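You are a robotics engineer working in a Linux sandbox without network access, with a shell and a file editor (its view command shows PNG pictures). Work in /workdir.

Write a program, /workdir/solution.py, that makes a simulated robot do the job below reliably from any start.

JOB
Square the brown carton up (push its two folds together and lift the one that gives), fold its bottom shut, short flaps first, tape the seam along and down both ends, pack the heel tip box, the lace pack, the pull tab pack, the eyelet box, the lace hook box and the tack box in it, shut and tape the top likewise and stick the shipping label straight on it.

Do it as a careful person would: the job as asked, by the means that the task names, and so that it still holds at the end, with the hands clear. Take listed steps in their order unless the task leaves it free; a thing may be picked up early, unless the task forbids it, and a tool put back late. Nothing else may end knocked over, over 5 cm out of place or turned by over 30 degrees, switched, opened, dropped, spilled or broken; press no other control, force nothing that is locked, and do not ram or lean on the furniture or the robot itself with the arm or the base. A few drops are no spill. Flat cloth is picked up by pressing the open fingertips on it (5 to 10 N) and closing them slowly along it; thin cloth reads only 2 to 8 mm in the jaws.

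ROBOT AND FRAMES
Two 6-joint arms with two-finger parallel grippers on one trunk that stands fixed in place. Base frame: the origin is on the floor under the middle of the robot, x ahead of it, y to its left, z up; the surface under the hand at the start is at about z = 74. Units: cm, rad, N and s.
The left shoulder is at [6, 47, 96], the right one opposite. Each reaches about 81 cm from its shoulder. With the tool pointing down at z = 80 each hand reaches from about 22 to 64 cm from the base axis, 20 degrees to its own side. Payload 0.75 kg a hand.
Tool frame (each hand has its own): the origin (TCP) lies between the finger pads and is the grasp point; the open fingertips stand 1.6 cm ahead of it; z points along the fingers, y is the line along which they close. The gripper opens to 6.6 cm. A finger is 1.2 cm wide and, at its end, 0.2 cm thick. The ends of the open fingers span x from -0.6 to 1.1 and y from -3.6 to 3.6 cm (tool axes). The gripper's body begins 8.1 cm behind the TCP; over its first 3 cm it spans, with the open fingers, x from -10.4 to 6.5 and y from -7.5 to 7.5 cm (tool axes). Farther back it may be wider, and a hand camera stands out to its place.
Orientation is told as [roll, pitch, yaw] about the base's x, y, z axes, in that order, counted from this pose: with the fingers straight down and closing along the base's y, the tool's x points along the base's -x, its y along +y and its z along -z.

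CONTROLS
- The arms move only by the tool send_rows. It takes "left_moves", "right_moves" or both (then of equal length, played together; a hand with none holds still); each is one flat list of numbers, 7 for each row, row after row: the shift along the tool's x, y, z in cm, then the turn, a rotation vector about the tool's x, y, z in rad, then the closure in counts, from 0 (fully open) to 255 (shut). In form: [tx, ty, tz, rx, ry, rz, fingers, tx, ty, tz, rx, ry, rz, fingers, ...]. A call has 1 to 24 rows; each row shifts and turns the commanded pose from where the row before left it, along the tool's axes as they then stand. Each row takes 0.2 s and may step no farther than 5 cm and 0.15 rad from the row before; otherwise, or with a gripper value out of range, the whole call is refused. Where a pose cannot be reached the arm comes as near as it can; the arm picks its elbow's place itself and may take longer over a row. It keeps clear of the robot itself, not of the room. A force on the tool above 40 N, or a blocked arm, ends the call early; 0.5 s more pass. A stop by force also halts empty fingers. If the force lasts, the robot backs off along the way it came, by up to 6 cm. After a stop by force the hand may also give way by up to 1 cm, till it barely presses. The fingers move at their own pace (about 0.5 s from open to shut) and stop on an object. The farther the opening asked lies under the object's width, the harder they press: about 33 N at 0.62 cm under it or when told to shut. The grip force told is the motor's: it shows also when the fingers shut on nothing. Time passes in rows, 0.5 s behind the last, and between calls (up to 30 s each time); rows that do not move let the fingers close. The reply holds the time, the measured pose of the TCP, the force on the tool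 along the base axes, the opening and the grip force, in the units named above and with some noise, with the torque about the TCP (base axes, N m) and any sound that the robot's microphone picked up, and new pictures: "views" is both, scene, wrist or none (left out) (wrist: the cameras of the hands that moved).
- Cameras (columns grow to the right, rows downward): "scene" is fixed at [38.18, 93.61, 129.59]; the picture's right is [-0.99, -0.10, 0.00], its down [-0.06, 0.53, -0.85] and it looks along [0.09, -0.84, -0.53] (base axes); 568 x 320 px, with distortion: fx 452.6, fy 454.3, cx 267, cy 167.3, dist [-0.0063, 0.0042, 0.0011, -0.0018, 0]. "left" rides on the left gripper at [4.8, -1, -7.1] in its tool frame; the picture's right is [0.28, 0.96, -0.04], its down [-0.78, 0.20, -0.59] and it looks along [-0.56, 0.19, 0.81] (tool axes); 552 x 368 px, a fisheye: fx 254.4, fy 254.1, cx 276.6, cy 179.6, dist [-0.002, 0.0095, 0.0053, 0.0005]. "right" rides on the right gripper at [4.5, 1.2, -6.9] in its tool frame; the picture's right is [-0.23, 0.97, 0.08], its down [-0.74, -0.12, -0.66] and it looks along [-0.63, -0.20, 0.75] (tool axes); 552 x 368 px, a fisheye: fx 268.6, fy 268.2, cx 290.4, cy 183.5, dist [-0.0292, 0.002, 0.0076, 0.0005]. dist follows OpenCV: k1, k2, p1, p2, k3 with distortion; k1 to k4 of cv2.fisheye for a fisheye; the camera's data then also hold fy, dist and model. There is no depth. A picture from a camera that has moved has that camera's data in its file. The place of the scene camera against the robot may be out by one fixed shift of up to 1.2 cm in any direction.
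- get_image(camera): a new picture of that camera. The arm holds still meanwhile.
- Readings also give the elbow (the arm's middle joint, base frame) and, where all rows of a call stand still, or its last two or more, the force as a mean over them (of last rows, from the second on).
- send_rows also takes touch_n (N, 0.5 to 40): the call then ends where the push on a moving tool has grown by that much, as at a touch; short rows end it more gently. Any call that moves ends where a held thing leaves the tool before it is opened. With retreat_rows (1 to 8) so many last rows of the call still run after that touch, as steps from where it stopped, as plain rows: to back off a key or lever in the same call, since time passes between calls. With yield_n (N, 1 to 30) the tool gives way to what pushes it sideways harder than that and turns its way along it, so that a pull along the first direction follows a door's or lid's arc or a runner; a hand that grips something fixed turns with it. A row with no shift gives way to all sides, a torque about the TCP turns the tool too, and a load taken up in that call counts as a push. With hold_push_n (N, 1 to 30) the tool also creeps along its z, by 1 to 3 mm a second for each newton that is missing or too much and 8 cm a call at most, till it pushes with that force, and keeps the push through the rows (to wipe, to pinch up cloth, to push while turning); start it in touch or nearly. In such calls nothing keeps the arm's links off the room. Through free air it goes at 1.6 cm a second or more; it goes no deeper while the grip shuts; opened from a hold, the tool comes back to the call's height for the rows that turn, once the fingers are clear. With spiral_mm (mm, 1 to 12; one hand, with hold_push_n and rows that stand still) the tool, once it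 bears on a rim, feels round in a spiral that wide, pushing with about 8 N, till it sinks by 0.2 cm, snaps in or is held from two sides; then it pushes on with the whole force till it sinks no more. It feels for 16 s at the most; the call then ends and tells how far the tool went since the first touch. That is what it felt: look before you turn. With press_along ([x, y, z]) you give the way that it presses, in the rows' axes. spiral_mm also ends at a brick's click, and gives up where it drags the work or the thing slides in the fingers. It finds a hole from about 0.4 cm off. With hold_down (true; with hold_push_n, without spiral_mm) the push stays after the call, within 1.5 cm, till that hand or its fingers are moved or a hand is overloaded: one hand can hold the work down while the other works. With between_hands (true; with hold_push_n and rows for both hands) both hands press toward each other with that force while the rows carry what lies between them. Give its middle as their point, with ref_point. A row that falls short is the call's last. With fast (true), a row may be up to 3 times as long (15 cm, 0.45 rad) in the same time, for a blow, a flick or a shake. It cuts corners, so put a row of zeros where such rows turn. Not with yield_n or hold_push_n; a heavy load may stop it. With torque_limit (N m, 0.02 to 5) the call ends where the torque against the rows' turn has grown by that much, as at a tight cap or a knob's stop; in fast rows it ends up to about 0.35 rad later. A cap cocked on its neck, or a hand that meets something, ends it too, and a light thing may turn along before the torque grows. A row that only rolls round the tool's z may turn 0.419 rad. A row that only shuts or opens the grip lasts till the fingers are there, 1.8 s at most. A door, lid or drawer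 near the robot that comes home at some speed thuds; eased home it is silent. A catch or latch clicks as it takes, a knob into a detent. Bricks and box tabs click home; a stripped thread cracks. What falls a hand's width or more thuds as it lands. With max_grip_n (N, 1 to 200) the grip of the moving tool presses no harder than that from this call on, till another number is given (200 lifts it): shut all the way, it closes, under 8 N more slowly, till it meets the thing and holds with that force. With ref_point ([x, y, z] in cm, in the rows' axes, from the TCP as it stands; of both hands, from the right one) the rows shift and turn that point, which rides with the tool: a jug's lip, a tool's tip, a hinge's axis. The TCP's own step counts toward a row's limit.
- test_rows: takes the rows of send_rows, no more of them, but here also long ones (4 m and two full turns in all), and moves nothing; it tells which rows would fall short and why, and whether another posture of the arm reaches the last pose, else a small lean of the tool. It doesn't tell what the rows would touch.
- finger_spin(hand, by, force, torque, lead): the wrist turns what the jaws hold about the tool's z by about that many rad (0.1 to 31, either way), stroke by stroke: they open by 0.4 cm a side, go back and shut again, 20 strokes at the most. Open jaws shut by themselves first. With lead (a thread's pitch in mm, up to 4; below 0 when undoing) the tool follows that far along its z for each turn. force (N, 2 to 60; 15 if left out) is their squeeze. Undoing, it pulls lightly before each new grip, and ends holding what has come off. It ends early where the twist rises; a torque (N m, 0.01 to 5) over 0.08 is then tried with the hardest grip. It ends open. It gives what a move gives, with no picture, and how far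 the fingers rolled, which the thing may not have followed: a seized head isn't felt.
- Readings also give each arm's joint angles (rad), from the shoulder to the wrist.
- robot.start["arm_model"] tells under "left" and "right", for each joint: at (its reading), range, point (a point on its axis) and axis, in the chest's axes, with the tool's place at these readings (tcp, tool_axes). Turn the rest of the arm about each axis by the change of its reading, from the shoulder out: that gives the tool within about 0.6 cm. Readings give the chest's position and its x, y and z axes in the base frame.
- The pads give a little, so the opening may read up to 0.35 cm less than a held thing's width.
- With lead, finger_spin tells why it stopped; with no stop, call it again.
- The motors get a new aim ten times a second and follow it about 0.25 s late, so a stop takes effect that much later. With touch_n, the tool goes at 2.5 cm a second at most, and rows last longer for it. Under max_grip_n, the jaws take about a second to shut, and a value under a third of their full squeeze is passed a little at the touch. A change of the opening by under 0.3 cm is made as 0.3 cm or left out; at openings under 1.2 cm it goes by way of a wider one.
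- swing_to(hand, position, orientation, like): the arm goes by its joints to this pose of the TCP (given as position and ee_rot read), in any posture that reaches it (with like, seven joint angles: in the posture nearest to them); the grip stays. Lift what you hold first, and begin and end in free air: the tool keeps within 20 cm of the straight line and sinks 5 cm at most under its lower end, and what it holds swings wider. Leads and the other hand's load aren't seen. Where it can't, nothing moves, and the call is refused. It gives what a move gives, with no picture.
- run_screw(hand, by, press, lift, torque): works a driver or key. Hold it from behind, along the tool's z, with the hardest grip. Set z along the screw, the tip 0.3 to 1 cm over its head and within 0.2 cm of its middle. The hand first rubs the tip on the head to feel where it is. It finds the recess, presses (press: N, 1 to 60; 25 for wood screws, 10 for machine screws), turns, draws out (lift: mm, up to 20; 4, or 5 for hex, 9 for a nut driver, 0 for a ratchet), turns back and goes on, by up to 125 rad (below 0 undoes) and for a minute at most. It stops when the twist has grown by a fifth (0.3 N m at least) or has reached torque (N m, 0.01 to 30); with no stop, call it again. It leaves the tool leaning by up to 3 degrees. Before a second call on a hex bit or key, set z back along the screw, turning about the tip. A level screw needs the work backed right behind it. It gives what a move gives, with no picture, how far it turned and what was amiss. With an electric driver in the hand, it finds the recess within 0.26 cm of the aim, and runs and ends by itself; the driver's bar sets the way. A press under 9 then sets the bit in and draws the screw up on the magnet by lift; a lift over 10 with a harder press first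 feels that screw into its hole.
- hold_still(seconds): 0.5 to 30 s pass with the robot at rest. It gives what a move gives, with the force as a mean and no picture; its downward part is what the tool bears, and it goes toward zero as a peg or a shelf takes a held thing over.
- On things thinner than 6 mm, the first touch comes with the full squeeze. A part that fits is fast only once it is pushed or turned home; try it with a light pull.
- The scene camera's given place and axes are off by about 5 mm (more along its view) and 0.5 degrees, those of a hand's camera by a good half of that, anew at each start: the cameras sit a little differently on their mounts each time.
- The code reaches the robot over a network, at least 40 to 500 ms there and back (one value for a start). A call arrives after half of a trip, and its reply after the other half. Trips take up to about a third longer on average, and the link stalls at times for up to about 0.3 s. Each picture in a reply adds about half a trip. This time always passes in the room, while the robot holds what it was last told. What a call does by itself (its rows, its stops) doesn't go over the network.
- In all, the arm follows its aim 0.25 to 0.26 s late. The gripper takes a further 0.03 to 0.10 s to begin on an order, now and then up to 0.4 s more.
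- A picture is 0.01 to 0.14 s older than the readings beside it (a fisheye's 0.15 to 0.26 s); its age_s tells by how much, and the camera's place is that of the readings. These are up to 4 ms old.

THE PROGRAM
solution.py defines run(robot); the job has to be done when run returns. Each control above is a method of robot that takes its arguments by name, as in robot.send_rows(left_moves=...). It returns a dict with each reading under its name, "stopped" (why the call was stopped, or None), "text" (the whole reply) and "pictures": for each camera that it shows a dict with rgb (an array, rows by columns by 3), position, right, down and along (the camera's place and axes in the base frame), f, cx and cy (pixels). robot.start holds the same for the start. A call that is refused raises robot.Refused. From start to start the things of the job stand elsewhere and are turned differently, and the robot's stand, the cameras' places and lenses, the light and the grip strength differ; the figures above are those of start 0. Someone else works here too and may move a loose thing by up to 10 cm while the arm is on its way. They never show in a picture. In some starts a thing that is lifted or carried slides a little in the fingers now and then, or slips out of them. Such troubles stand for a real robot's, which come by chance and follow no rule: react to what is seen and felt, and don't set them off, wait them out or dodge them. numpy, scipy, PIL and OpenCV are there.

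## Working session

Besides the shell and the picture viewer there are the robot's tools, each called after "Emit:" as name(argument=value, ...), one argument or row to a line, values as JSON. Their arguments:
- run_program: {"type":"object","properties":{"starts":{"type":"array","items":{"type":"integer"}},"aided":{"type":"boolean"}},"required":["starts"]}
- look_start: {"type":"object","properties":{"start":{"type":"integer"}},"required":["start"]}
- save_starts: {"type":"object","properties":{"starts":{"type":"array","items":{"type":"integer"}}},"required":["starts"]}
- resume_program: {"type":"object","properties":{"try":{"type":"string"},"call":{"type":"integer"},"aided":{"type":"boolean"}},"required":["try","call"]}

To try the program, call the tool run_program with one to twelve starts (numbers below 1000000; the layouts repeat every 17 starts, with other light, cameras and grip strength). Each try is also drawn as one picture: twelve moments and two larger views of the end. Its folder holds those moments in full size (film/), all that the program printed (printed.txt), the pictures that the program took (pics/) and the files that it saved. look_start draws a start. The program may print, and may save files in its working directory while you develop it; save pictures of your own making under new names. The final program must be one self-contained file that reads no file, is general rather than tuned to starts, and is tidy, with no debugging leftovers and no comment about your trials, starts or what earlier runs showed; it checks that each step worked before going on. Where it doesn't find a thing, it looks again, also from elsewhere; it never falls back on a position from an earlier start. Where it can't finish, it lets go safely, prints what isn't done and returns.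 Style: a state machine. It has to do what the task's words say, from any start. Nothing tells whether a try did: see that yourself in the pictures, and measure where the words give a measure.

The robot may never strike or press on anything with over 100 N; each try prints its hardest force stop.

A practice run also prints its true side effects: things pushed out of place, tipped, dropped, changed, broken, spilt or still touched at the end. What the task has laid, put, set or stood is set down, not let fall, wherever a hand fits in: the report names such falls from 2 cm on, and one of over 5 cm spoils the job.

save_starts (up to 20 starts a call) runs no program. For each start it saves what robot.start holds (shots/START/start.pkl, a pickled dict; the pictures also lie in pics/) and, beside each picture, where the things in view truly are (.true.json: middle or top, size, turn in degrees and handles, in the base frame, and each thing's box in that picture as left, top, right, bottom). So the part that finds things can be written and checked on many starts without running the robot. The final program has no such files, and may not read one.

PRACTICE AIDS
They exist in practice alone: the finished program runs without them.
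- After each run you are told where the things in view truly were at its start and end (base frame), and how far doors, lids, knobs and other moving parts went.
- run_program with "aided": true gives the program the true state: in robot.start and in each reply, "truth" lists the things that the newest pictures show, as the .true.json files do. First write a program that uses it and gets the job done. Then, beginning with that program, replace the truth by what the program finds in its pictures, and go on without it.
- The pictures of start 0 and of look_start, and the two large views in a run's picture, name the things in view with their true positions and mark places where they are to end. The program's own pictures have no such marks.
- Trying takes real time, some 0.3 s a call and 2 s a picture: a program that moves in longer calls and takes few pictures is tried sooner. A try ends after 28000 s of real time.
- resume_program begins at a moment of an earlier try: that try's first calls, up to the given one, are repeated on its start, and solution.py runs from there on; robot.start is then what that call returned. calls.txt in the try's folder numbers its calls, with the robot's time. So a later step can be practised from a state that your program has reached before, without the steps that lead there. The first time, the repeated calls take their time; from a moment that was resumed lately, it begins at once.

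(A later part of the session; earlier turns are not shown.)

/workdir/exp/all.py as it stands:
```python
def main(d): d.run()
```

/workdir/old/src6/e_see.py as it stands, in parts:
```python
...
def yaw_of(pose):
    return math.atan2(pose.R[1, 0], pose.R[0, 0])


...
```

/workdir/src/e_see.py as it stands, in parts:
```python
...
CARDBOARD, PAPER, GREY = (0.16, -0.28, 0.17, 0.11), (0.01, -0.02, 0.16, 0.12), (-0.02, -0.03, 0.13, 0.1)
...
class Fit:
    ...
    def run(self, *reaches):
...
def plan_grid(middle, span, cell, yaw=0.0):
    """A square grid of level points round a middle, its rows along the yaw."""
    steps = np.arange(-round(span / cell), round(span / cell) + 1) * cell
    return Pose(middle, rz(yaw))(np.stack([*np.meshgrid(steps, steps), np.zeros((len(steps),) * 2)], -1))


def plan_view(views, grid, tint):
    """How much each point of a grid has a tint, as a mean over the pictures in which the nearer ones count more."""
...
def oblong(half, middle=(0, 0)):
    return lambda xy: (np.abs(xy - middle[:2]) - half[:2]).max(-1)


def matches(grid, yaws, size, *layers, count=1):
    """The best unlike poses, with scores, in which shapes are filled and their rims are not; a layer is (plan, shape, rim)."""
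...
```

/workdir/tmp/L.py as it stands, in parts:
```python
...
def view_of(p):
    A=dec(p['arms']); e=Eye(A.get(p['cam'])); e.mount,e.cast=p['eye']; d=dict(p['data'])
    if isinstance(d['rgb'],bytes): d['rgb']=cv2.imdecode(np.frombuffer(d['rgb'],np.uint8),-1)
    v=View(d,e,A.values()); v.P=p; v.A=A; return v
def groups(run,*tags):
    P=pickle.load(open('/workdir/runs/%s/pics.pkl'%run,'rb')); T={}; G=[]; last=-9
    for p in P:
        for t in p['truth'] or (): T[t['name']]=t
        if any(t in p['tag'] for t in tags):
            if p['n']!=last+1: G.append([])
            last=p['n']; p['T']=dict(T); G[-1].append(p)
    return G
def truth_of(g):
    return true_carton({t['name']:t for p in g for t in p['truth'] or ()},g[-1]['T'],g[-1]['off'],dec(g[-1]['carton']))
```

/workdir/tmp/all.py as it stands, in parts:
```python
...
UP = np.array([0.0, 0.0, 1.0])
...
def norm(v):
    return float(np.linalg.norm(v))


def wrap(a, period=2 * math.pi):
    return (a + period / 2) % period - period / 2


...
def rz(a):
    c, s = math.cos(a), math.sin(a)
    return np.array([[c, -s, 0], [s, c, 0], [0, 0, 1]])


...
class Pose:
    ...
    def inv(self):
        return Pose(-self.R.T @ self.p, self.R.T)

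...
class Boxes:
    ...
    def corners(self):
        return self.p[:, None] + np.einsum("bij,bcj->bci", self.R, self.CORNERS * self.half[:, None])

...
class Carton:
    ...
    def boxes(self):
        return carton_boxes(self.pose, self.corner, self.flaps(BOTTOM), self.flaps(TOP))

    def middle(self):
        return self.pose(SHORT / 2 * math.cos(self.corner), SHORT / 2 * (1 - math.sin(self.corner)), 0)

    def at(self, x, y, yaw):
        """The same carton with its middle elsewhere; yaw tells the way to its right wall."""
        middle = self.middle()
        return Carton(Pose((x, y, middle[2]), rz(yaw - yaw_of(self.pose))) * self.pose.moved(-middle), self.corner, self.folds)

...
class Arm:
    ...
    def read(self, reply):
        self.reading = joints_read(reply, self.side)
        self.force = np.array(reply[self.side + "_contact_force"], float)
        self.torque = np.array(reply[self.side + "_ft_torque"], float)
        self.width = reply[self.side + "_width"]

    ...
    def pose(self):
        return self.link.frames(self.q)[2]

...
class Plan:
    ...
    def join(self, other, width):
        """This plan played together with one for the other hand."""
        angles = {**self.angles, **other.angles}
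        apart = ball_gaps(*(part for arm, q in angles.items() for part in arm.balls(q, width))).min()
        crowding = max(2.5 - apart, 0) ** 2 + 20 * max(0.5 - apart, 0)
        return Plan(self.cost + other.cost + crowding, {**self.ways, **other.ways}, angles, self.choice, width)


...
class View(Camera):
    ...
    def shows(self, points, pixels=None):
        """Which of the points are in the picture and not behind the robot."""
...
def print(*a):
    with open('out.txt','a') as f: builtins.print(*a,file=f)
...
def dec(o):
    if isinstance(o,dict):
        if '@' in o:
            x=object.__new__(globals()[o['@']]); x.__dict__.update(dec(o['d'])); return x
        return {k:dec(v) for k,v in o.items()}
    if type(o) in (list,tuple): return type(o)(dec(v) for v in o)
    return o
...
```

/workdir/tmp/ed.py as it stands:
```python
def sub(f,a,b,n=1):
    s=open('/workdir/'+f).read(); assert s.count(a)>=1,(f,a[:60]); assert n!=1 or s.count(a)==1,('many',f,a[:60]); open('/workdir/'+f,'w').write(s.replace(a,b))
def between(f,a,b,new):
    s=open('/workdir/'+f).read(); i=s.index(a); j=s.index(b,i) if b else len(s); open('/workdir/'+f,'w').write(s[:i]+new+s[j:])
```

```bash
cd /workdir && cat src/b_model.py && sed -n '/^def fit_carton/,/^def [a-z]*_[a-z]*(/p' src/e_see.py && sed -n '/^class Fit/,/^def /p' src/e_see.py
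```

```text
class Boxes:
    """A thing made of boxes, each given as (pose, half sizes)."""
    CORNERS = np.array([[x, y, z] for x in (-1, 1) for y in (-1, 1) for z in (-1, 1)], float)

    def __init__(self, parts):
        self.parts = list(parts)
        self.p = np.array([a.p for a, _ in self.parts])
        self.R = np.array([a.R for a, _ in self.parts])
        self.half = np.array([h for _, h in self.parts], float)

    def place(self, index, local):
        return self.p[index] + np.einsum("nij,nj->ni", self.R[index], local)

    def corners(self):
        return self.p[:, None] + np.einsum("bij,bcj->bci", self.R, self.CORNERS * self.half[:, None])

    def depths(self, origin, rays):
        """How far each ray goes before it meets each box."""
        o = np.einsum("bij,bi->bj", self.R, origin - self.p)[:, None]
        d = rays @ self.R
        d[np.abs(d) < 1e-9] = 1e-9
        mid, wide = -o / d, self.half[:, None] / np.abs(d)
        near, far = (mid - wide).max(2), (mid + wide).min(2)
        return np.where((near < far) & (far > 0), near, np.inf)

    def distance(self, points):
        """How far each point is from the nearest box (negative inside)."""
        flat = np.ascontiguousarray(points.reshape(-1, 3).T, np.float32)
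        best = np.full(flat.shape[1], 99, np.float32)
        for p, R, half in zip(self.p, self.R, self.half):
            d = np.abs(np.float32(R.T) @ flat - np.float32(R.T @ p)[:, None]) - np.float32(half)[:, None]
            best = np.minimum(best, np.sqrt((np.maximum(d, 0) ** 2).sum(0)) + np.minimum(d.max(0), 0))
        return best.reshape(points.shape[:-1])

    def contour(self, cam, spacing):
        """Points of the visible contour edges: box, place in it, pixel, outward normal, depth of what lies behind."""
        eye = np.einsum("bij,bi->bj", self.R, cam.pose.p - self.p)
        rows = []
        for b, (e, h) in enumerate(zip(eye, self.half)):
            for k, i, j in ((0, 1, 2), (1, 2, 0), (2, 0, 1)):
                n = int(2 * h[k] / spacing)
                for si, sj in ((-1, -1), (-1, 1), (1, -1), (1, 1)):
                    if n and (si * e[i] > h[i]) != (sj * e[j] > h[j]):
                        row = np.zeros((n, 10))
                        row[:, i], row[:, j] = si * h[i], sj * h[j]
                        row[:, k] = ((np.arange(n) + 0.5) * 2 / n - 1) * h[k]
                        row[:, 3 + k], row[:, 6 + i], row[:, 6 + j], row[:, 9] = 0.02, si * 0.02, sj * 0.02, b
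                        rows.append(row)
        rows = np.vstack(rows)
        index, local = rows[:, 9].astype(int), rows[:, :3]
        points = self.place(index, local)
        uv = cam.project(points)
        normal = unit(cam.project(self.place(index, local + rows[:, 3:6])) - uv)[:, ::-1] * (1, -1)
        normal *= np.sign(((cam.project(self.place(index, local + rows[:, 6:9])) - uv) * normal).sum(1))[:, None]
        away = np.linalg.norm(points - cam.pose.p, axis=1)
        seen = self.depths(cam.pose.p, unit(points - cam.pose.p)).min(0) > away - 0.05
        seen &= (uv > 3).all(1) & (uv < (cam.w - 4, cam.h - 4)).all(1) & ((points - cam.pose.p) @ cam.pose.R[:, 2] > 0.3 * away)
        index, local, uv, normal = index[seen], local[seen], uv[seen], normal[seen]
        behind = self.depths(cam.pose.p, cam.rays(uv + 0.3 * normal)).min(0)
        behind = np.minimum(behind, self.depths(cam.pose.p, cam.rays(uv + 4 * normal)).min(0))
        return index, local, uv, normal, behind - away[seen]


CARD, LONG, SHORT, FLAP = 0.38, 24.0, 17.0, 8.6
RIM = (5.06, 4.68, 5.06, 4.68)
FRONT, RIGHT, BACK, LEFT = range(4)
BOTTOM, TOP = -1, 1
INSET = (0.38, 0.36)
FLAT, SQUARE = rad(2), rad(90)


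def wall_frames(pose, corner=SQUARE):
    """Frames in the middle of the front, right, back and left wall: x along it, y outward, z to the top."""
    a, b = vec(-LONG / 2, SHORT / 2, 0), vec(LONG / 2, SHORT / 2, 0)
    side = SHORT * vec(math.cos(corner), -math.sin(corner), 0)
    ring = [a, b, b + side, a + side, a]
    frames = []
    for p, q in zip(ring, ring[1:]):
        R = axes(UP, x=q - p)
        frames.append(pose * Pose((p + q) / 2 + R[:, 1] * CARD / 2, R))
    return frames


def flap_frame(wall, k, end, fold):
    """Frame on a flap's crease: x along it, y out of its outer face, z to its free edge."""
    return wall * Pose((0, 0, end * RIM[k]), (np.eye(3) if end == TOP else ry(math.pi)) @ rx(fold))


def carton_boxes(pose, corner=SQUARE, bottom=(0, 0, 0, 0), top=(0, 0, 0, 0)):
    """The four walls, the four bottom flaps and the four top flaps."""
    walls = wall_frames(pose, corner)
    wide = (LONG / 2, SHORT / 2) * 2
    parts = [(walls[k], (wide[k], CARD / 2, RIM[k])) for k in range(4)]
    for end, folds in ((BOTTOM, bottom), (TOP, top)):
        parts += [(flap_frame(walls[k], k, end, folds[k]).ahead(FLAP / 2), (wide[k] - INSET[k % 2], CARD / 2, FLAP / 2))
                  for k in range(4)]
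    return Boxes(parts)


def lying(x, y, yaw, table):
    """Pose of the carton when it lies on its front wall; yaw tells the way to its right wall."""
    return Pose((x, y, table + CARD + SHORT / 2), rz(yaw) @ rx(-math.pi / 2))


class Carton:
    """Where the carton is and how its creases stand."""

    def __init__(self, pose, corner, folds=np.zeros(8)):
        self.pose, self.corner, self.folds = pose, corner, np.array(folds, float)

    def flaps(self, end):
        return self.folds[:4] if end == BOTTOM else self.folds[4:]

    def boxes(self):
        return carton_boxes(self.pose, self.corner, self.flaps(BOTTOM), self.flaps(TOP))

    def middle(self):
        return self.pose(SHORT / 2 * math.cos(self.corner), SHORT / 2 * (1 - math.sin(self.corner)), 0)

    def at(self, x, y, yaw):
        """The same carton with its middle elsewhere; yaw tells the way to its right wall."""
        middle = self.middle()
        return Carton(Pose((x, y, middle[2]), rz(yaw - yaw_of(self.pose))) * self.pose.moved(-middle), self.corner, self.folds)

    def site(self):
        return vec(*self.middle()[:2], yaw_of(self.pose))

    def toward(self, other, s):
        change = other.site() - self.site()
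        change[2] = wrap(change[2])
        return Carton(self.pose, self.corner + s * (other.corner - self.corner), self.folds).at(*self.site() + s * change)

    def is_flat(self):
        return self.corner < rad(5)

    def stands(self):
        return abs(self.pose.R[2, 2]) > 0.7

    def upper_folds(self):
        return self.flaps(self.upper_end())

    def upper_parts(self):
        return list(range(4, 8) if self.upper_end() == BOTTOM else range(8, 12))

    def crease(self, k, fold=0.0):
        return flap_frame(wall_frames(self.pose, self.corner)[k], k, self.upper_end(), fold)

    def upper_end(self):
        return TOP if self.pose.R[2, 2] > 0.7 else BOTTOM

    def lid(self):
        """Frame on the outer face of the upper end when shut: x along the seam toward the robot, y to the right arm."""
        along = self.pose.R[:, 0] * np.sign(self.pose.R[:, 0] @ (-1, 0.4, 0))
        return Pose(self.middle() + UP * (RIM[FRONT] + CARD / 2), axes(UP, x=along))

    def short_toward(self, arm):
        """The short wall on an arm's side."""
        return RIGHT if self.pose.R[1, 0] * arm.link.sign < 0 else LEFT

    def facing(self, x, y):
        """The wall that faces this way in the lid's frame."""
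        return int(np.argmax([wall.R[:, 1] @ self.lid().R @ (x, y, 0) for wall in wall_frames(self.pose, self.corner)]))


def standing(table, end):
    """Pose of the carton with one end up: the bottom, over its open top, or the top, over its shut bottom."""
    return Pose(UP * (table + RIM[FRONT] + CARD / 2)) if end == TOP else Pose(UP * (table + RIM[FRONT] + FLAP), rx(math.pi))


BOARD, LABEL, FEEDER = vec(10.5, 12.3, 0.3), vec(5.8, 3.87, 0.02), vec(5.5, 5.0, 3.75)
LEAFLET = [(Pose(R=ry(rad(30))).ahead(15.5), (0.1, 21.2, 15.5))]
ROLLER, HUB = 1.2, 3.78
ROLL_AXLE, HANDLE = vec(-10.5, 6.05, 0), vec(-23.3, 3.3, 0)
GUN_RED = [(Pose((-22.95, 3.3, 0)), (6.42, 1.0, 1.45))]
GUN_RED += [(Pose(ROLL_AXLE + UP * 2.55, rz(a)), (HUB, 0.268 * HUB, 0.05)) for a in np.arange(6) * math.pi / 6]
GUN_BALLS = np.array([(0, 0, w, 1.25) for w in (-1.6, 0, 1.6)] + [(-1.7, 1.7, w, 1.2) for w in (-1.6, 0, 1.6)] + [(-4.6, 2.7, 0, 2.8)]
                     + [(*(ROLL_AXLE + rz(a)[:, 0] * 2.8), 2.9) for a in np.arange(6) * math.pi / 3]
                     + [(*(HANDLE + (u, 0, 0)), 1.8) for u in (-4.8, -2.4, 0, 2.4, 4.8)])


def gun_parts(pose):
    """The tape gun. Its frame sits in the roller: x toward the nose, y to the blade's side, z along the axle."""
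    parts = [(Pose(HANDLE), (6.2, 1.1, 1.7)), (Pose((-3.3, 2.6, 0), rz(-0.7)), (5.4, 1.6, 2.7))]
    parts += [(Pose(ROLL_AXLE, rz(a)), (4.9, 2.2, 2.9)) for a in np.arange(4) * math.pi / 4]
    return [(pose * p, half) for p, half in parts]


FINGER_BALLS = np.array([(0.0, 0.15, 1.25, 0.35), (0.5, 0.15, 1.25, 0.35), (0.25, 0.45, 0.3, 0.8), (-0.5, 0.75, -1.1, 0.8),
                         (0.8, 0.75, -1.1, 0.8), (-0.8, 1.1, -2.6, 1.05), (1.0, 1.1, -2.6, 1.05), (-1.4, 1.4, -4.5, 1.2),
                         (1.3, 1.4, -4.5, 1.2), (-2.2, 1.7, -6.8, 1.35), (1.2, 1.7, -6.8, 1.35)])
FINGER_ENDS = 14


def hand_balls(side, width):
    """Balls (x, y, z, radius) that fill a gripper, the fingertips first."""
    eye = 1.3 if side == "right" else -1.3
    balls = [(x, s * (y + width / 2), z, r) for x, y, z, r in FINGER_BALLS for s in (-1, 1)]
    balls += [(x, y, -9.4, 1.75) for x in (-1.1, 0.4) for y in np.linspace(-5.9, 5.9, 6)]
    return np.array(balls + [(5.2, eye, -8.4, 1.45), (3.2, eye, -8.8, 0.9), (-8.6, 0, -11.7, 3.1), (-5, 0, -12.3, 1.7),
                             (-1.3, 0, -12.3, 3.1)])


def sample(image, pixels):
    pixels = np.asarray(pixels, np.float32)
    return cv2.remap(image, pixels[..., 0], pixels[..., 1], cv2.INTER_LINEAR, borderMode=cv2.BORDER_REPLICATE)
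def fit_carton(views, expected, taped, shift=(0, 0, 0)):
    """The fit of a carton that is about as expected, and that carton; taped are the ends that are known to be shut."""
    def carton(x):
        seen = Carton(expected.pose, x[3], expected.folds).at(*x[:3])
        seen.upper_folds()[:] = x[4:]
        return seen

    loose = expected.stands() and expected.upper_end() not in taped
    spread = [4, 4, 0.3, 0.02 if taped or expected.is_flat() else 0.25] + [0.3 if loose else 0.02] * 4
    start = np.r_[expected.site() + shift, expected.corner, expected.upper_folds()]
    fit = Fit(views, lambda x: carton(x).boxes(), start, spread, CARDBOARD, 0.8, 1.0).run(50, 35, 20, 10, 6)
    folds = np.radians(np.arange(-32, 108, 4))
    for i, flap in enumerate(expected.upper_parts() if loose else (), 4):
        support = []
        for fit.x[i] in folds:
            support.append(fit.support(flap) - min(((fit.x[i] - start[i]) / 0.2) ** 2, 6))
        fit.x[i] = fit.start[i] = folds[np.argmax(support)]
    return fit.run(5, 3, 3), carton(fit.x)
class Fit:
    """Adjusts numbers until the contours of the boxes that they describe lie on the edges in the pictures."""
    PLAIN = 0.16

    def __init__(self, views, shape, start, spread, tint, spacing=0.8, slip=1.5):
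        self.views, self.shape, self.tint, self.spacing, self.slip = views, shape, tint, spacing, slip
        self.start, self.spread = np.array(start, float), np.array(spread, float)
        self.x = self.start.copy()
        self.shifts = np.zeros((len(views), 2))

    def marks(self, boxes, reach):
        """For each picture the contour points, their normals, the edge pixels found for them and how plain those are."""
        for view, shift in zip(self.views, self.shifts):
            index, local, pixels, normals, behind = boxes.contour(view, self.spacing)
            seen = view.shows(boxes.place(index, local), pixels) & (behind > (1.5 if reach < 6 else 99))
            index, local, pixels, normals = index[seen], local[seen], pixels[seen] + shift, normals[seen]
            out, plain = view.edges(pixels, normals, np.isinf(behind[seen]), reach, self.tint) if seen.any() else np.zeros((2, 0))
            yield index, local / boxes.half[index], normals, pixels + normals * out[:, None], plain

    def misses(self, x, marks):
        boxes = self.shape(x)
        return np.concatenate([((view.project(boxes.place(index, share * boxes.half[index])) - found) * normals).sum(1)
                               for view, (index, share, normals, found, _) in zip(self.views, marks)])

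    def support(self, flap):
        """How well the pictures bear out the contours, and the fluted free edge of one box that is a flap."""
        boxes = self.shape(self.x)
        marks = list(self.marks(boxes, 3))
        plain = np.concatenate([mark[4] for mark in marks])
        total = (np.minimum(plain / self.PLAIN / 2, 1) / (1 + (self.misses(self.x, marks) / 2) ** 4) - 0.75).sum()
        rim = boxes.parts[flap][0](boxes.half[flap] * np.linspace((-0.9, 0, 1), (0.9, 0, 1), 16))
        for view, shift in zip(self.views, self.shifts):
            pixels, sight = view.project(rim), rim - view.pose.p
            seen = view.shows(rim, pixels) & (boxes.depths(view.pose.p, unit(sight)).min(0) > np.linalg.norm(sight, axis=1) - 0.8)
            across = unit(pixels[-1] - pixels[0])[::-1] * (1, -1)
            line = sample(view.colour, (pixels + shift)[:, None] + across * np.arange(-3, 4)[:, None])
            contrast = np.linalg.norm(np.ptp(line, axis=1), axis=1) / (np.linalg.norm(line.mean(1), axis=1) + 30)
            total += (np.minimum(contrast * view.likeness(line, self.tint).max(1) / 0.15, 2) - 1)[seen].sum()
        return total

    def run(self, *reaches):
        n = len(self.x)
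        for reach in reaches:
            marks = list(self.marks(self.shape(self.x), reach))
            miss = self.misses(self.x, marks)
            plain = np.concatenate([mark[4] for mark in marks]) > self.PLAIN
            slopes = np.array([(self.misses(self.x + nudge, marks) - miss) * 100 for nudge in np.diag(self.spread) / 100]).T
            slopes = np.hstack([slopes, block_diag(*(mark[2] * self.slip for mark in marks))])
            was = np.r_[(self.x - self.start) / self.spread, 0 * self.shifts.ravel()]
            step, scale = np.r_[np.zeros(n), self.shifts.ravel() / self.slip], max(0.6, reach / 5)
            for _ in range(8):
                weighted = slopes.T * (plain / (scale ** 2 + (miss + slopes @ step) ** 2) / 4)
                step = np.linalg.solve(weighted @ slopes + np.eye(len(step)), -weighted @ miss - was)
            self.x = self.x + step[:n] * self.spread
            self.shifts = step[n:].reshape(-1, 2) * self.slip
            self.left = miss + slopes @ step
            self.points = len(miss)
            self.share = (plain & (np.abs(self.left) < 1.5)).sum() / (self.points + 10)
        self.shape(self.x)
        return self


def plan_grid(middle, span, cell, yaw=0.0):
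```

```bash
cd /workdir && sed -n '1,/^class Fit/p' src/e_see.py | head -120; sed -n '/^def plan_grid/,/^def calibrate/p' src/e_see.py; sed -n '/^def find_gun/,/^def find_label/p' src/e_see.py; cat tmp/L.py
```

```text
# Tints: red and blue against green, and how far they may stray in strength and in hue.
CARDBOARD, PAPER, GREY = (0.16, -0.28, 0.17, 0.11), (0.01, -0.02, 0.16, 0.12), (-0.02, -0.03, 0.13, 0.1)
PALE, TAPE = (0.03, -0.04, 0.2, 0.17), (0.33, -0.57, 0.22, 0.14)
VIVID = RED, YELLOW, GREEN, BLUE, PURPLE = ((0.72, -0.09, 0.36, 0.2), (0.04, -0.68, 0.36, 0.13), (-0.46, -0.32, 0.32, 0.14),
                                            (-0.4, 0.36, 0.36, 0.16), (0.2, 0.43, 0.3, 0.14))
ITEMS = {"heel tip box": ((7.08, 5.06, 3.54), YELLOW), "lace pack": ((8.59, 4.03, 2.52), GREEN),
         "pull tab pack": ((7.58, 4.03, 2.23), PURPLE), "eyelet box": ((6.08, 4.56, 3.03), BLUE),
         "lace hook box": ((5.56, 4.56, 3.03), PAPER), "tack box": ((5.56, 4.05, 2.83), RED)}
WORDS = {"lace hook box": "HOOKS"}


class Eye:
    """What is known of one camera beyond its data: how it truly sits, and its colour cast."""

    def __init__(self, arm=None):
        self.arm = arm
        self.mount = np.zeros(6)
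        self.cast = np.zeros(2, np.float32)


class View(Camera):
    """A picture as the program uses it: with the posture it was taken in and what of the robot is in it."""
    COARSE = 4

    def __init__(self, data, eye, arms):
        super().__init__(data)
        self.eye, self.given = eye, self.pose
        if eye.arm:
            self.reading = eye.arm.reading
            self.given = eye.arm.link.frames(self.reading)[2].inv() * self.pose
        self.place()
        self.colour = cv2.GaussianBlur(self.rgb.astype(np.float32), (0, 0), 0.7)
        self.cover = self.robot_depth(arms)

    def place(self):
        arm, mount = self.eye.arm, self.eye.mount
        self.pose = Pose(self.given.p + mount[:3], turn(mount[3:]) @ self.given.R)
        if arm:
            self.pose = arm.link.frames(self.reading + arm.offsets)[2] * self.pose

    def robot_depth(self, arms):
        """How far the camera sees, on a coarse grid, before it meets the robot or the rim of its lens."""
        grid = np.mgrid[:self.h:self.COARSE, :self.w:self.COARSE][::-1].transpose(1, 2, 0)
        rays = self.rays(grid.reshape(-1, 2))
        depth = np.minimum(Boxes(FRAME).depths(self.pose.p, rays).min(0), 999)
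        for arm in arms:
            middles, radii = arm.balls(arm.q, loaded=False)
            away = np.linalg.norm(middles - self.pose.p, axis=1)
            along = rays @ (middles - self.pose.p).T
            hit = (along > 0) & (away ** 2 - along ** 2 < (radii + 0.008 * away) ** 2) & (away > radii + 1.5)
            depth = np.minimum(depth, np.where(hit, along - radii, 999).min(1))
        depth = depth.reshape(grid.shape[:2]) * (cv2.blur(self.colour.max(2), (9, 9))[::self.COARSE, ::self.COARSE] > 9)
        return cv2.erode(depth.astype(np.float32), np.ones((3, 3)))

    def hide(self, boxes):
        """Leave out what lies behind a thing."""
        grid = np.mgrid[:self.h:self.COARSE, :self.w:self.COARSE][::-1].reshape(2, -1).T
        self.cover = np.minimum(self.cover, boxes.depths(self.pose.p, self.rays(grid)).min(0).reshape(self.cover.shape) + 1.5)

    def shows(self, points, pixels=None):
        """Which of the points are in the picture and not behind the robot."""
        pixels = self.project(points) if pixels is None else pixels
        cell = np.clip((pixels / self.COARSE + 0.5).astype(int), 0, np.subtract(self.cover.shape[::-1], 1))
        line = points - self.pose.p
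        away = np.linalg.norm(line, axis=-1)
        inside = (pixels > 1).all(-1) & (pixels < (self.w - 2, self.h - 2)).all(-1) & (line @ self.pose.R[:, 2] > 0.3 * away)
        return inside & (self.cover[cell[..., 1], cell[..., 0]] > away)

    def hues(self, colours):
        """Red and blue against green, as logarithms, without the camera's cast."""
        logs = np.log(colours + 0.1 * colours.max(-1, keepdims=True) + 3)
        return logs[..., ::2] - logs[..., 1:2] - self.eye.cast

    def likeness(self, colours, tint):
        """How much each colour is like a tint, from 0 to 1."""
        red, blue, along, across = tint
        way, hues = unit((red, blue)), self.hues(colours)
        if tint in VIVID:
            hues = hues / np.maximum(hues @ way / math.hypot(red, blue), 1)[..., None]
        off = (hues - (red, blue)) @ np.array([way / along, way[::-1] * (1, -1) / across]).T
        like = 1 / (1 + (off ** 2).sum(-1) ** 2)
        return like * np.clip(colours.max(-1) / 60 - 2.9, 0, 1) if tint is PAPER else like

    def edges(self, pixels, normals, outline, reach, tint):
        """Across each contour point, how far out the thing ends in the picture, and how plainly."""
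        steps = np.arange(-reach - 3, reach + 3.1, 0.5)
        line = sample(self.colour, pixels[:, None] + normals[:, None] * steps[:, None])
        like = self.likeness(line, tint)
        change = np.linalg.norm(line[:, 8:-4] - line[:, 4:-8], axis=2) / (np.linalg.norm(line[:, 6:-6], axis=2) + 30)
        inner, outer = like[:, :-12], like[:, 12:]
        plain = np.sqrt(change) * inner * (1 - 0.8 * outer * outline[:, None] * (reach > 5 and tint is not GREY))
        at = (plain * (1 - 0.3 * (steps[6:-6] / reach) ** 2)).argmax(1)
        each = np.arange(len(at))
        near = line[each[:, None], at[:, None] + np.arange(13)]
        slope = np.maximum((np.diff(near, axis=1) * (near[:, -1:] - near[:, :1])).sum(2), 0) ** 2
        return steps[at + 6] + slope @ np.arange(-2.75, 3, 0.5) / (slope.sum(1) + 1e-9), plain[each, at]


class Fit:
def plan_grid(middle, span, cell, yaw=0.0):
    """A square grid of level points round a middle, its rows along the yaw."""
    steps = np.arange(-round(span / cell), round(span / cell) + 1) * cell
    return Pose(middle, rz(yaw))(np.stack([*np.meshgrid(steps, steps), np.zeros((len(steps),) * 2)], -1))


def plan_view(views, grid, tint):
    """How much each point of a grid has a tint, as a mean over the pictures in which the nearer ones count more."""
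    total, weight = 0, 0.02
    for view in views:
        pixels = view.project(grid)
        share = view.shows(grid, pixels) * (40 / np.linalg.norm(grid - view.pose.p, axis=-1)) ** 2
        total, weight = total + share * view.likeness(sample(view.colour, pixels), tint), weight + share
    return (total / weight).astype(np.float32)


def oblong(half, middle=(0, 0)):
    return lambda xy: (np.abs(xy - middle[:2]) - half[:2]).max(-1)


def matches(grid, yaws, size, *layers, count=1):
    """The best unlike poses, with scores, in which shapes are filled and their rims are not; a layer is (plan, shape, rim)."""
    cell = norm(grid[0, 1] - grid[0, 0])
    yaws = np.radians(yaws)
    scores = np.zeros((len(yaws), *grid.shape[:2]), np.float32)
    for score, yaw in zip(scores, yaws):
        for plan, shape, rim in layers:
            out = shape(plan_grid((0, 0, 0), size, cell, -yaw)[..., :2])
            inside = np.clip(0.5 - out / cell, 0, 1)
            around = np.clip(0.5 - (out - rim) / cell, 0, 1) - inside
            score += cv2.filter2D(plan, -1, np.float32(inside / inside.sum() - around / around.sum()), borderType=cv2.BORDER_REPLICATE)
    found = []
    for _ in range(count):
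        k, i, j = np.unravel_index(scores.argmax(), scores.shape)
        found.append((scores[k, i, j], Pose(grid[i, j], rz(yaws[k]))))
        alike = np.abs(wrap(yaws - yaws[k], len(yaws) * (yaws[1] - yaws[0]))) < 0.8
        scores[alike[:, None, None] & (np.linalg.norm(grid - grid[i, j], axis=2) < size / 2)] = -9
    return found


def locate(views, parts, tint, guesses, doubt, reaches=(12, 6, 3, 3), spacing=0.4):
    """The best fit of a level thing from scored guesses, with doubts in x, y, z, yaw and scale: how sure, pose, scale."""
    found = []
    for score, guess in guesses:
        place = lambda x: Pose(guess.p + x[:3], rz(x[3]) @ guess.R)
        shape = lambda x: Boxes((place(x) * Pose(part.p * x[4], part.R), np.multiply(half, x[4])) for part, half in parts)
        fit = Fit(views, shape, (0, 0, 0, 0, 1), doubt, tint, spacing, 0.8).run(*reaches)
        found.append((fit.share + score / 2 - abs(fit.x[4] - 1), fit.share, place(fit.x), fit.x[4]))
    return max(found, key=lambda entry: entry[0])[1:]


def filled(plan, cells):
    return cv2.morphologyEx(plan, cv2.MORPH_CLOSE, np.ones((cells, cells)))


def find_flat_carton(views, table):
    grid = plan_grid((50, 5, table), 45, 1.0)
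    plan = plan_view(views, grid, (*CARDBOARD[:2], 0.22, 0.18))
    score, pose = matches(grid, range(-180, 0, 4), 31, (plan, oblong(((LONG + SHORT) / 2, RIM[FRONT] + FLAP)), 4))[0]
    return score, vec(*pose(-SHORT / 2, 0, 0)[:2], yaw_of(pose), table)


def find_word(views, word, half, near, span):
    """A pale face with a dark word on it, on the level of a place and within a span of it: how sure, and its pose."""
    cell = half[0] / 28
    grid, spots = plan_grid(near, span + 4, cell), plan_grid((0, 0, 0), 36, 1)
    face = np.zeros((290, 290), np.uint8)
    face[66:224, 44:246] = 255
    ink = cv2.putText(np.zeros_like(face), word, (58, 134), cv2.FONT_HERSHEY_SIMPLEX, 1.63, 255, 5)
    ink = cv2.GaussianBlur(np.float32(cv2.line(ink, (84, 183), (206, 183), 42, 14)), (0, 0), 4)
    found = []
    for view in views:
        colours = sample(view.colour, view.project(grid))
        ground = filled(colours, 13)
        pale = np.float32(view.likeness(ground, PALE) * view.shows(grid))
        dark = cv2.GaussianBlur(1 - (colours.mean(2) + 20) / (ground.mean(2) + 20), (0, 0), 0.7)
        squarely = 0.85 + 0.15 * unit(view.pose.p - grid)[..., 2]
        for yaw in np.radians(np.arange(0, 360, 5)):
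            at = 145 + (spots @ rz(yaw))[..., :2] * (4, -4)
            weight = np.float32(sample(face, at)) / sample(face, at).sum()
            mark = sample(ink, at) - (sample(ink, at) * weight).sum()
            mean = lambda plan, kernel=1: cv2.filter2D(plan, -1, weight * kernel)
            score = mean(dark, mark) / np.sqrt((np.abs(mean(dark ** 2) - mean(dark) ** 2) + 1e-4) * (weight * mark ** 2).sum())
            score *= np.minimum(2 * mean(pale), 1) * squarely
            found.append((score.max(), Pose(grid.reshape(-1, 3)[score.argmax()], rz(yaw))))
    return max(found, key=lambda entry: entry[0])


def edge_tint(name):
    """The tint of an item in the shade too."""
    return PALE if ITEMS[name][1] is PAPER else ITEMS[name][1]


def find_item(views, name, half, near, span, size_doubt=0.015):
    """An item of these half sizes, on the level of a place and within a span of it; its pose is that of its lower face."""
    top, parts, doubt = UP * 2 * half[2], [(Pose(UP * half[2]), half)], (0.5, 0.5, 0.25, 0.1, size_doubt)
    if name in WORDS and half[0] > half[1] > half[2]:
        match, pose = find_word(views, WORDS[name], half, near + top, span)
        return 2.5 * (match - 0.69) + locate(views, parts, PALE, [(0, pose.moved(-top))], doubt, (4, 3))[0] / 2, pose.moved(-top), 1.0
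    grid = plan_grid(near + top, span + 5, 0.2)
    plan = plan_view(views, grid, ITEMS[name][1])
    face, words = (filled(plan, 5), oblong(half), 0.8), (1.5 * (filled(plan, 5) - plan), oblong(half * (0.75, 0.6, 1)), 0.8)
    guesses = [(score, pose.moved(-top)) for score, pose in matches(grid, range(0, 180, 6), 6, face, words, count=4)]
    return locate(views, parts, edge_tint(name), guesses, doubt)


def find_tumbled(views, name, half, near, span, size_doubt=0.015):
    """An item that may lie on another face than these half sizes say: how sure, its pose, and its half sizes as it lies."""
    sure, pose, scale = find_item(views, name, half, near, span, size_doubt)
    found = [(sure, pose, half * scale)]
    for sizes in np.sort(half)[np.array([[2, 1, 0], [2, 0, 1], [1, 0, 2]])]:
        if found[0][0] < 0.7 and sizes[2] != half[2]:
            sure, pose, scale = find_item(views, name, sizes, near, span, size_doubt)
            found.append((sure - 0.1, pose, sizes * scale))
    return max(found, key=lambda entry: entry[0])


def find_gun(views, near, span):
    grid = plan_grid(near + UP * 5, span + 12, 0.4)
    handle = oblong(GUN_RED[0][1], GUN_RED[0][0].p - ROLL_AXLE)
    shape = lambda xy: np.minimum(np.linalg.norm(xy, axis=-1) - HUB, handle(xy))
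    guesses = matches(grid, range(0, 360, 6), 21, (plan_view(views, grid, RED), shape, 1.5), count=2)
    return locate(views, GUN_RED, RED, [(score, pose * Pose(-ROLL_AXLE - UP * 2.1)) for score, pose in guesses], (1, 1, 0.3, 0.1, 0.001))


def find_label(views, near, span):
    grid = plan_grid(near, span + 8, 0.3)
    guesses = matches(grid, range(-90, 90, 6), 9, (filled(plan_view(views, grid, PAPER), 7), oblong(LABEL), 1.2), count=3)
    return locate(views, [(Pose(), LABEL)], PAPER, guesses, (1, 1, 0.3, 0.1, 0.005))


def find_leaflet(views, table, table_tint):
    grid = plan_grid((72, 5, table), 55, 1.0)
    plan = plan_view(views, grid, GREY) - plan_view(views, grid, table_tint)
    guesses = matches(grid, range(-60, 60, 4), 26, (plan / 2, oblong((3, LEAFLET[0][1][1]), vec(3, 0)), 3), count=3)
    return locate(views, LEAFLET, GREY, guesses, (2, 2, 0.2, 0.1, 0.02), (20, 10, 5, 3), 1.5)


def find_board(views, table):
    grid = plan_grid((52, 25, table + BOARD[2] * 2), 45, 0.7)
    load = sum(plan_view(views, grid + UP * 2, ITEMS[name][1]) for name in ("heel tip box", "pull tab pack"))
    guesses = matches(grid, range(0, 180, 6), 20, (filled(plan_view(views, grid, GREY), 11), oblong(BOARD), 2.5), (6 * load, oblong(BOARD), 2.5), count=4)
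    return locate(views, [(Pose(-BOARD * UP), BOARD)], GREY, guesses, (1.5, 1.5, 0.2, 0.1, 0.04), (20, 10, 5, 3), 1.0)


def find_table_top(views, carton, table):
    """The tint of the table round the flat carton, and the outline of what has that tint."""
    middle = vec(*carton.middle()[:2], table)
    grid = plan_grid(middle, 70, 1.0)
    ring = grid[np.abs(carton.boxes().distance(grid) - 3) < 1.5][None]
    tint = (*np.median(np.vstack([view.hues(sample(view.colour, view.project(ring)))[view.shows(ring)] for view in views]), 0), 0.2, 0.1)
    top = cv2.morphologyEx(plan_view(views, grid, tint), cv2.MORPH_OPEN, np.ones((4, 4))) > 0.5
    return tint, cv2.convexHull(np.float32(grid[top][:, :2]))


def calibrate(views, eyes, guess):
def find_gun(views, near, span):
    grid = plan_grid(near + UP * 5, span + 12, 0.4)
    handle = oblong(GUN_RED[0][1], GUN_RED[0][0].p - ROLL_AXLE)
    shape = lambda xy: np.minimum(np.linalg.norm(xy, axis=-1) - HUB, handle(xy))
    guesses = matches(grid, range(0, 360, 6), 21, (plan_view(views, grid, RED), shape, 1.5), count=2)
    return locate(views, GUN_RED, RED, [(score, pose * Pose(-ROLL_AXLE - UP * 2.1)) for score, pose in guesses], (1, 1, 0.3, 0.1, 0.001))


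def find_label(views, near, span):
import sys,glob,os,pickle
_src=''.join(open(f).read() for f in sorted(glob.glob('/workdir/src/[a-h]_*.py'))+['/workdir/exp/dev.py'])
open('/workdir/tmp/all.py','w').write(_src)
exec(compile(_src,'/workdir/tmp/all.py','exec'))
del print
def survey_dir(k): return '/workdir/runs/07%d_start%d'%(k>11,k)
def load_pics(d):
    P=pickle.load(open(d+'/pics.pkl','rb')); T={}
    for p in P:
        for t in p['truth'] or (): T.setdefault(t['name'],t)
    return P,T
def montage(I,cols,out='/workdir/tmp/m.png',s=1.0):
    I=[cv2.resize(np.ascontiguousarray(i),None,fx=s,fy=s,interpolation=cv2.INTER_AREA if s<1 else cv2.INTER_CUBIC) for i in I]; h=max(i.shape[0] for i in I); w=max(i.shape[1] for i in I)
    M=np.zeros((h*((len(I)-1)//cols+1),w*cols,3),np.uint8)
    for k,i in enumerate(I): M[k//cols*h:k//cols*h+i.shape[0],k%cols*w:k%cols*w+i.shape[1]]=i if i.ndim==3 else i[...,None]
    cv2.imwrite(out,M[...,::-1])
def load_views(d):
    P,T=load_pics(d); arms={k:a for k,a in dec(P[0]['arms']).items()}
    for a in arms.values(): a.offsets=np.zeros(6)
    eyes={k:Eye(arms.get(k)) for k in ('left','right','scene')}; V=[]
    for p in P:
        A=dec(p['arms'])
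        for k,a in arms.items(): a.reading,a.width,a.load=A[k].reading,A[k].width,A[k].load
        v=View(p['data'],eyes[p['cam']],arms.values()); v.name=p['cam']; v.A=A.get(p['cam']); v.P=p; V.append(v)
    return V,T,eyes,arms
def calibrated(k):
    V,T,eyes,arms=load_views(survey_dir(k)); x,cast=pickle.load(open('/workdir/tmp/cal.pkl','rb'))[k]
    for i,n in enumerate(('left','right','scene')): eyes[n].mount=x[4+6*i:10+6*i]; eyes[n].cast=cast[n]
    for i,n in enumerate(SIDES): arms[n].offsets=x[22+6*i:28+6*i]
    for v in V:
        v.place(); A=dec(v.P['arms'])
        for n,a in arms.items(): a.reading,a.width=A[n].reading,A[n].width
        v.cover=v.robot_depth(arms.values())
    return V,T,eyes,arms,x
def draw(v,B,col=(255,0,0),im=None):
    im=v.rgb.copy() if im is None else im; i,l,uv,n,b=B.contour(v,.5); ok=v.shows(B.place(i,l))
    for p in uv[ok]: im[int(p[1]+.5),int(p[0]+.5)]=col
    return im
def view_of(p):
    A=dec(p['arms']); e=Eye(A.get(p['cam'])); e.mount,e.cast=p['eye']; d=dict(p['data'])
    if isinstance(d['rgb'],bytes): d['rgb']=cv2.imdecode(np.frombuffer(d['rgb'],np.uint8),-1)
    v=View(d,e,A.values()); v.P=p; v.A=A; return v
def groups(run,*tags):
    P=pickle.load(open('/workdir/runs/%s/pics.pkl'%run,'rb')); T={}; G=[]; last=-9
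    for p in P:
        for t in p['truth'] or (): T[t['name']]=t
        if any(t in p['tag'] for t in tags):
            if p['n']!=last+1: G.append([])
            last=p['n']; p['T']=dict(T); G[-1].append(p)
    return G
def truth_of(g):
    return true_carton({t['name']:t for p in g for t in p['truth'] or ()},g[-1]['T'],g[-1]['off'],dec(g[-1]['carton']))
```

```bash
cd /workdir && cp -r src old/src12 && cat > tmp/e1.py <<'E'
from ed import *
sub('src/e_see.py','''def fit_carton(views''','''def carton_shifts(views, expected):
    """By how much a carton may have been moved and turned, going by where its tint is seen at half its height."""
    site = Pose(expected.middle(), rz(yaw_of(expected.pose)))
    grid, half = plan_grid(site.p, 50, 1.0), site.inv()(expected.boxes().corners()).max((0, 1))
    guesses = matches(grid, range(0, 180, 6), 30, (plan_view(views, grid, CARDBOARD) ** 2, oblong(half), 4), count=3)
    return [(*(pose.p - site.p)[:2], wrap(yaw_of(pose) + more - yaw_of(site), math.pi)) for _, pose in guesses + [(0, site)] for more in (-0.3, 0, 0.3)]


def fit_carton(views''')
E
PYTHONPATH=tmp python3 tmp/e1.py; cat > tmp/g1.py <<'E'
import sys; sys.path.insert(0,'/workdir/tmp')
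from L import *
from multiprocessing import Pool
def one(run):
    out=[]; rng=np.random.default_rng(1)
    for g in groups(run,'see_carton')[::4]:
        if len(g)<3: continue
        t=truth_of(g)
        if not t: continue
        V=[view_of(p) for p in g]; e=dec(g[0]['carton']); a=rng.uniform(0,6.3)
        e=e.at(*(e.site()+(12*math.cos(a),12*math.sin(a),rng.uniform(-.9,.9))))
        R=[fit_carton(V,e,g[0]['taped'],s) for s in carton_shifts(V,e)]
        ok=[norm(c.middle()-t.middle())<1.2 and abs(wrap(yaw_of(c.pose)-yaw_of(t.pose),math.pi))<.06 for f,c in R]
        out.append('%d:%s %.2f/%.2f'%(g[0]['n'],''.join('+' if o else '.' for o in ok),max([f.share for (f,c),o in zip(R,ok) if o]+[0]),max([f.share for (f,c),o in zip(R,ok) if not o]+[0])))
    return run[-3:]+' '+' | '.join(out)
with Pool(4) as p:
    for r in p.imap(one,['084_start%d'%k for k in (119,121,123,124,125,132)]): print(r)
E
nproc; time OMP_NUM_THREADS=1 python3 tmp/g1.py
```

```text
2
119 77:...+++.+.... 0.88/0.33 | 123:...+++...... 0.86/0.41 | 230:+++.....+.++ 0.85/0.47 | 386:...++++..+++ 0.91/0.42 | 503:......+++... 0.84/0.46
121 75:+++..++..+.. 0.93/0.16 | 124:+++......... 0.82/0.42 | 229:+++.......++ 0.89/0.51 | 384:............ 0.00/0.37 | 479:...+++...... 0.85/0.41
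123 78:++++....++.. 0.96/0.15 | 131:+++......... 0.87/0.41 | 223:+++......+.. 0.87/0.40 | 250:+++......... 0.86/0.46 | 274:+++..+...... 0.86/0.37
124 81:...++++++... 0.87/0.41 | 126:...++++..... 0.86/0.43 | 229:+++......+++ 0.85/0.47 | 427:...........+ 0.80/0.39 | 476:+++......... 0.84/0.53
125 72:+++..++..+.. 0.96/0.15 | 122:............ 0.00/0.34 | 210:+++......+++ 0.75/0.38 | 382:...+++...+++ 0.87/0.48 | 503:............ 0.00/0.46
132 74:++++....++.. 0.95/0.12 | 126:+++......... 0.89/0.47 | 258:...++.+++.++ 0.84/0.43 | 412:..........+. 0.85/0.49 | 507:...+++.++... 0.78/0.37
real	4m27.666s
user	8m31.040s
sys	0m0.406s
```

```bash
cd /workdir && grep -h "carton share" runs/08[2-4]_*/out.txt | awk '{print int($3*20)/20}' | sort -n | uniq -c | tr '\n' ';'; cat > tmp/g2.py <<'E'
import sys; sys.path.insert(0,'/workdir/tmp')
from L import *
from multiprocessing import Pool
def one(run):
    out=[]; rng=np.random.default_rng(1)
    for g in groups(run,'see_carton')[::2]:
        if len(g)<3: continue
        t=truth_of(g)
        if not t: continue
        views=[view_of(p) for p in g]; e=dec(g[0]['carton']); a=rng.uniform(0,6.3)
        expected=e.at(*(e.site()+(12*math.cos(a),12*math.sin(a),rng.uniform(-.9,.9))))
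        site = Pose(expected.middle(), rz(yaw_of(expected.pose)))
        grid, half = plan_grid(site.p, 50, 1.0), site.inv()(expected.boxes().corners()).max((0, 1))
        row=[]
        for u,pw in ((.5,1),(.5,.5),(.3,.5),(.7,.5)):
            plan=np.prod([plan_view([view], grid, CARDBOARD) + u * ~view.shows(grid) for view in views], 0)**pw
            G=matches(grid, range(0, 180, 6), 30, (np.float32(plan), oblong(half), 4), count=3)
            ok=[norm((p.p-t.middle())[:2])<6 and abs(wrap(yaw_of(p)-yaw_of(t.pose),math.pi))<.45 for _,p in G]+[True]
            row.append(ok.index(True))
        out.append(row)
    return out
with Pool(2) as p:
    R=np.array(sum(p.map(one,['084_start%d'%k for k in (119,121,123,124,125,132)]),[]))
for c in R.T: print(np.bincount(c,minlength=4))
E
time OMP_NUM_THREADS=1 python3 tmp/g2.py
```

```text
      8 0.15;      3 0.2;      6 0.35;      2 0.4;      1 0.45;      9 0.65;     43 0.7;     85 0.75;    160 0.8;    171 0.85;     79 0.9;     12 0.95;[31 13  1 12]
[35 11  1 10]
[36 13  1  7]
[32  8  2 15]
real	0m7.768s
user	0m13.777s
sys	0m0.537s
```

```bash
cd /workdir && python3 - <<'E'
s=open('tmp/g2.py').read()
s=s.replace("for u,pw in ((.5,1),(.5,.5),(.3,.5),(.7,.5)):","for u,pw,h,rim in itertools.product((.15,.3),(.5,.33),(.6,.9),(3,6)):")
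s=s.replace("            plan=np.prod","            grid=plan_grid(site.p+UP*h*half[2],50,1.0)\n            plan=np.prod")
open('tmp/g2.py','w').write(s)
E
time OMP_NUM_THREADS=1 python3 tmp/g2.py | tr '\n' ' '
```

```text
[34  6  4 13] [34  6  4 13] [42  6  4  5] [42  6  4  5] [34  7  4 12] [34  7  4 12] [42  8  3  4] [42  8  3  4] [35  6  3 13] [35  6  3 13] [41  6  3  7] [41  6  3  7] [34  7  3 13] [34  7  3 13] [40  6  5  6] [40  6  5  6] 
real	0m24.108s
user	0m44.736s
sys	0m0.529s
```

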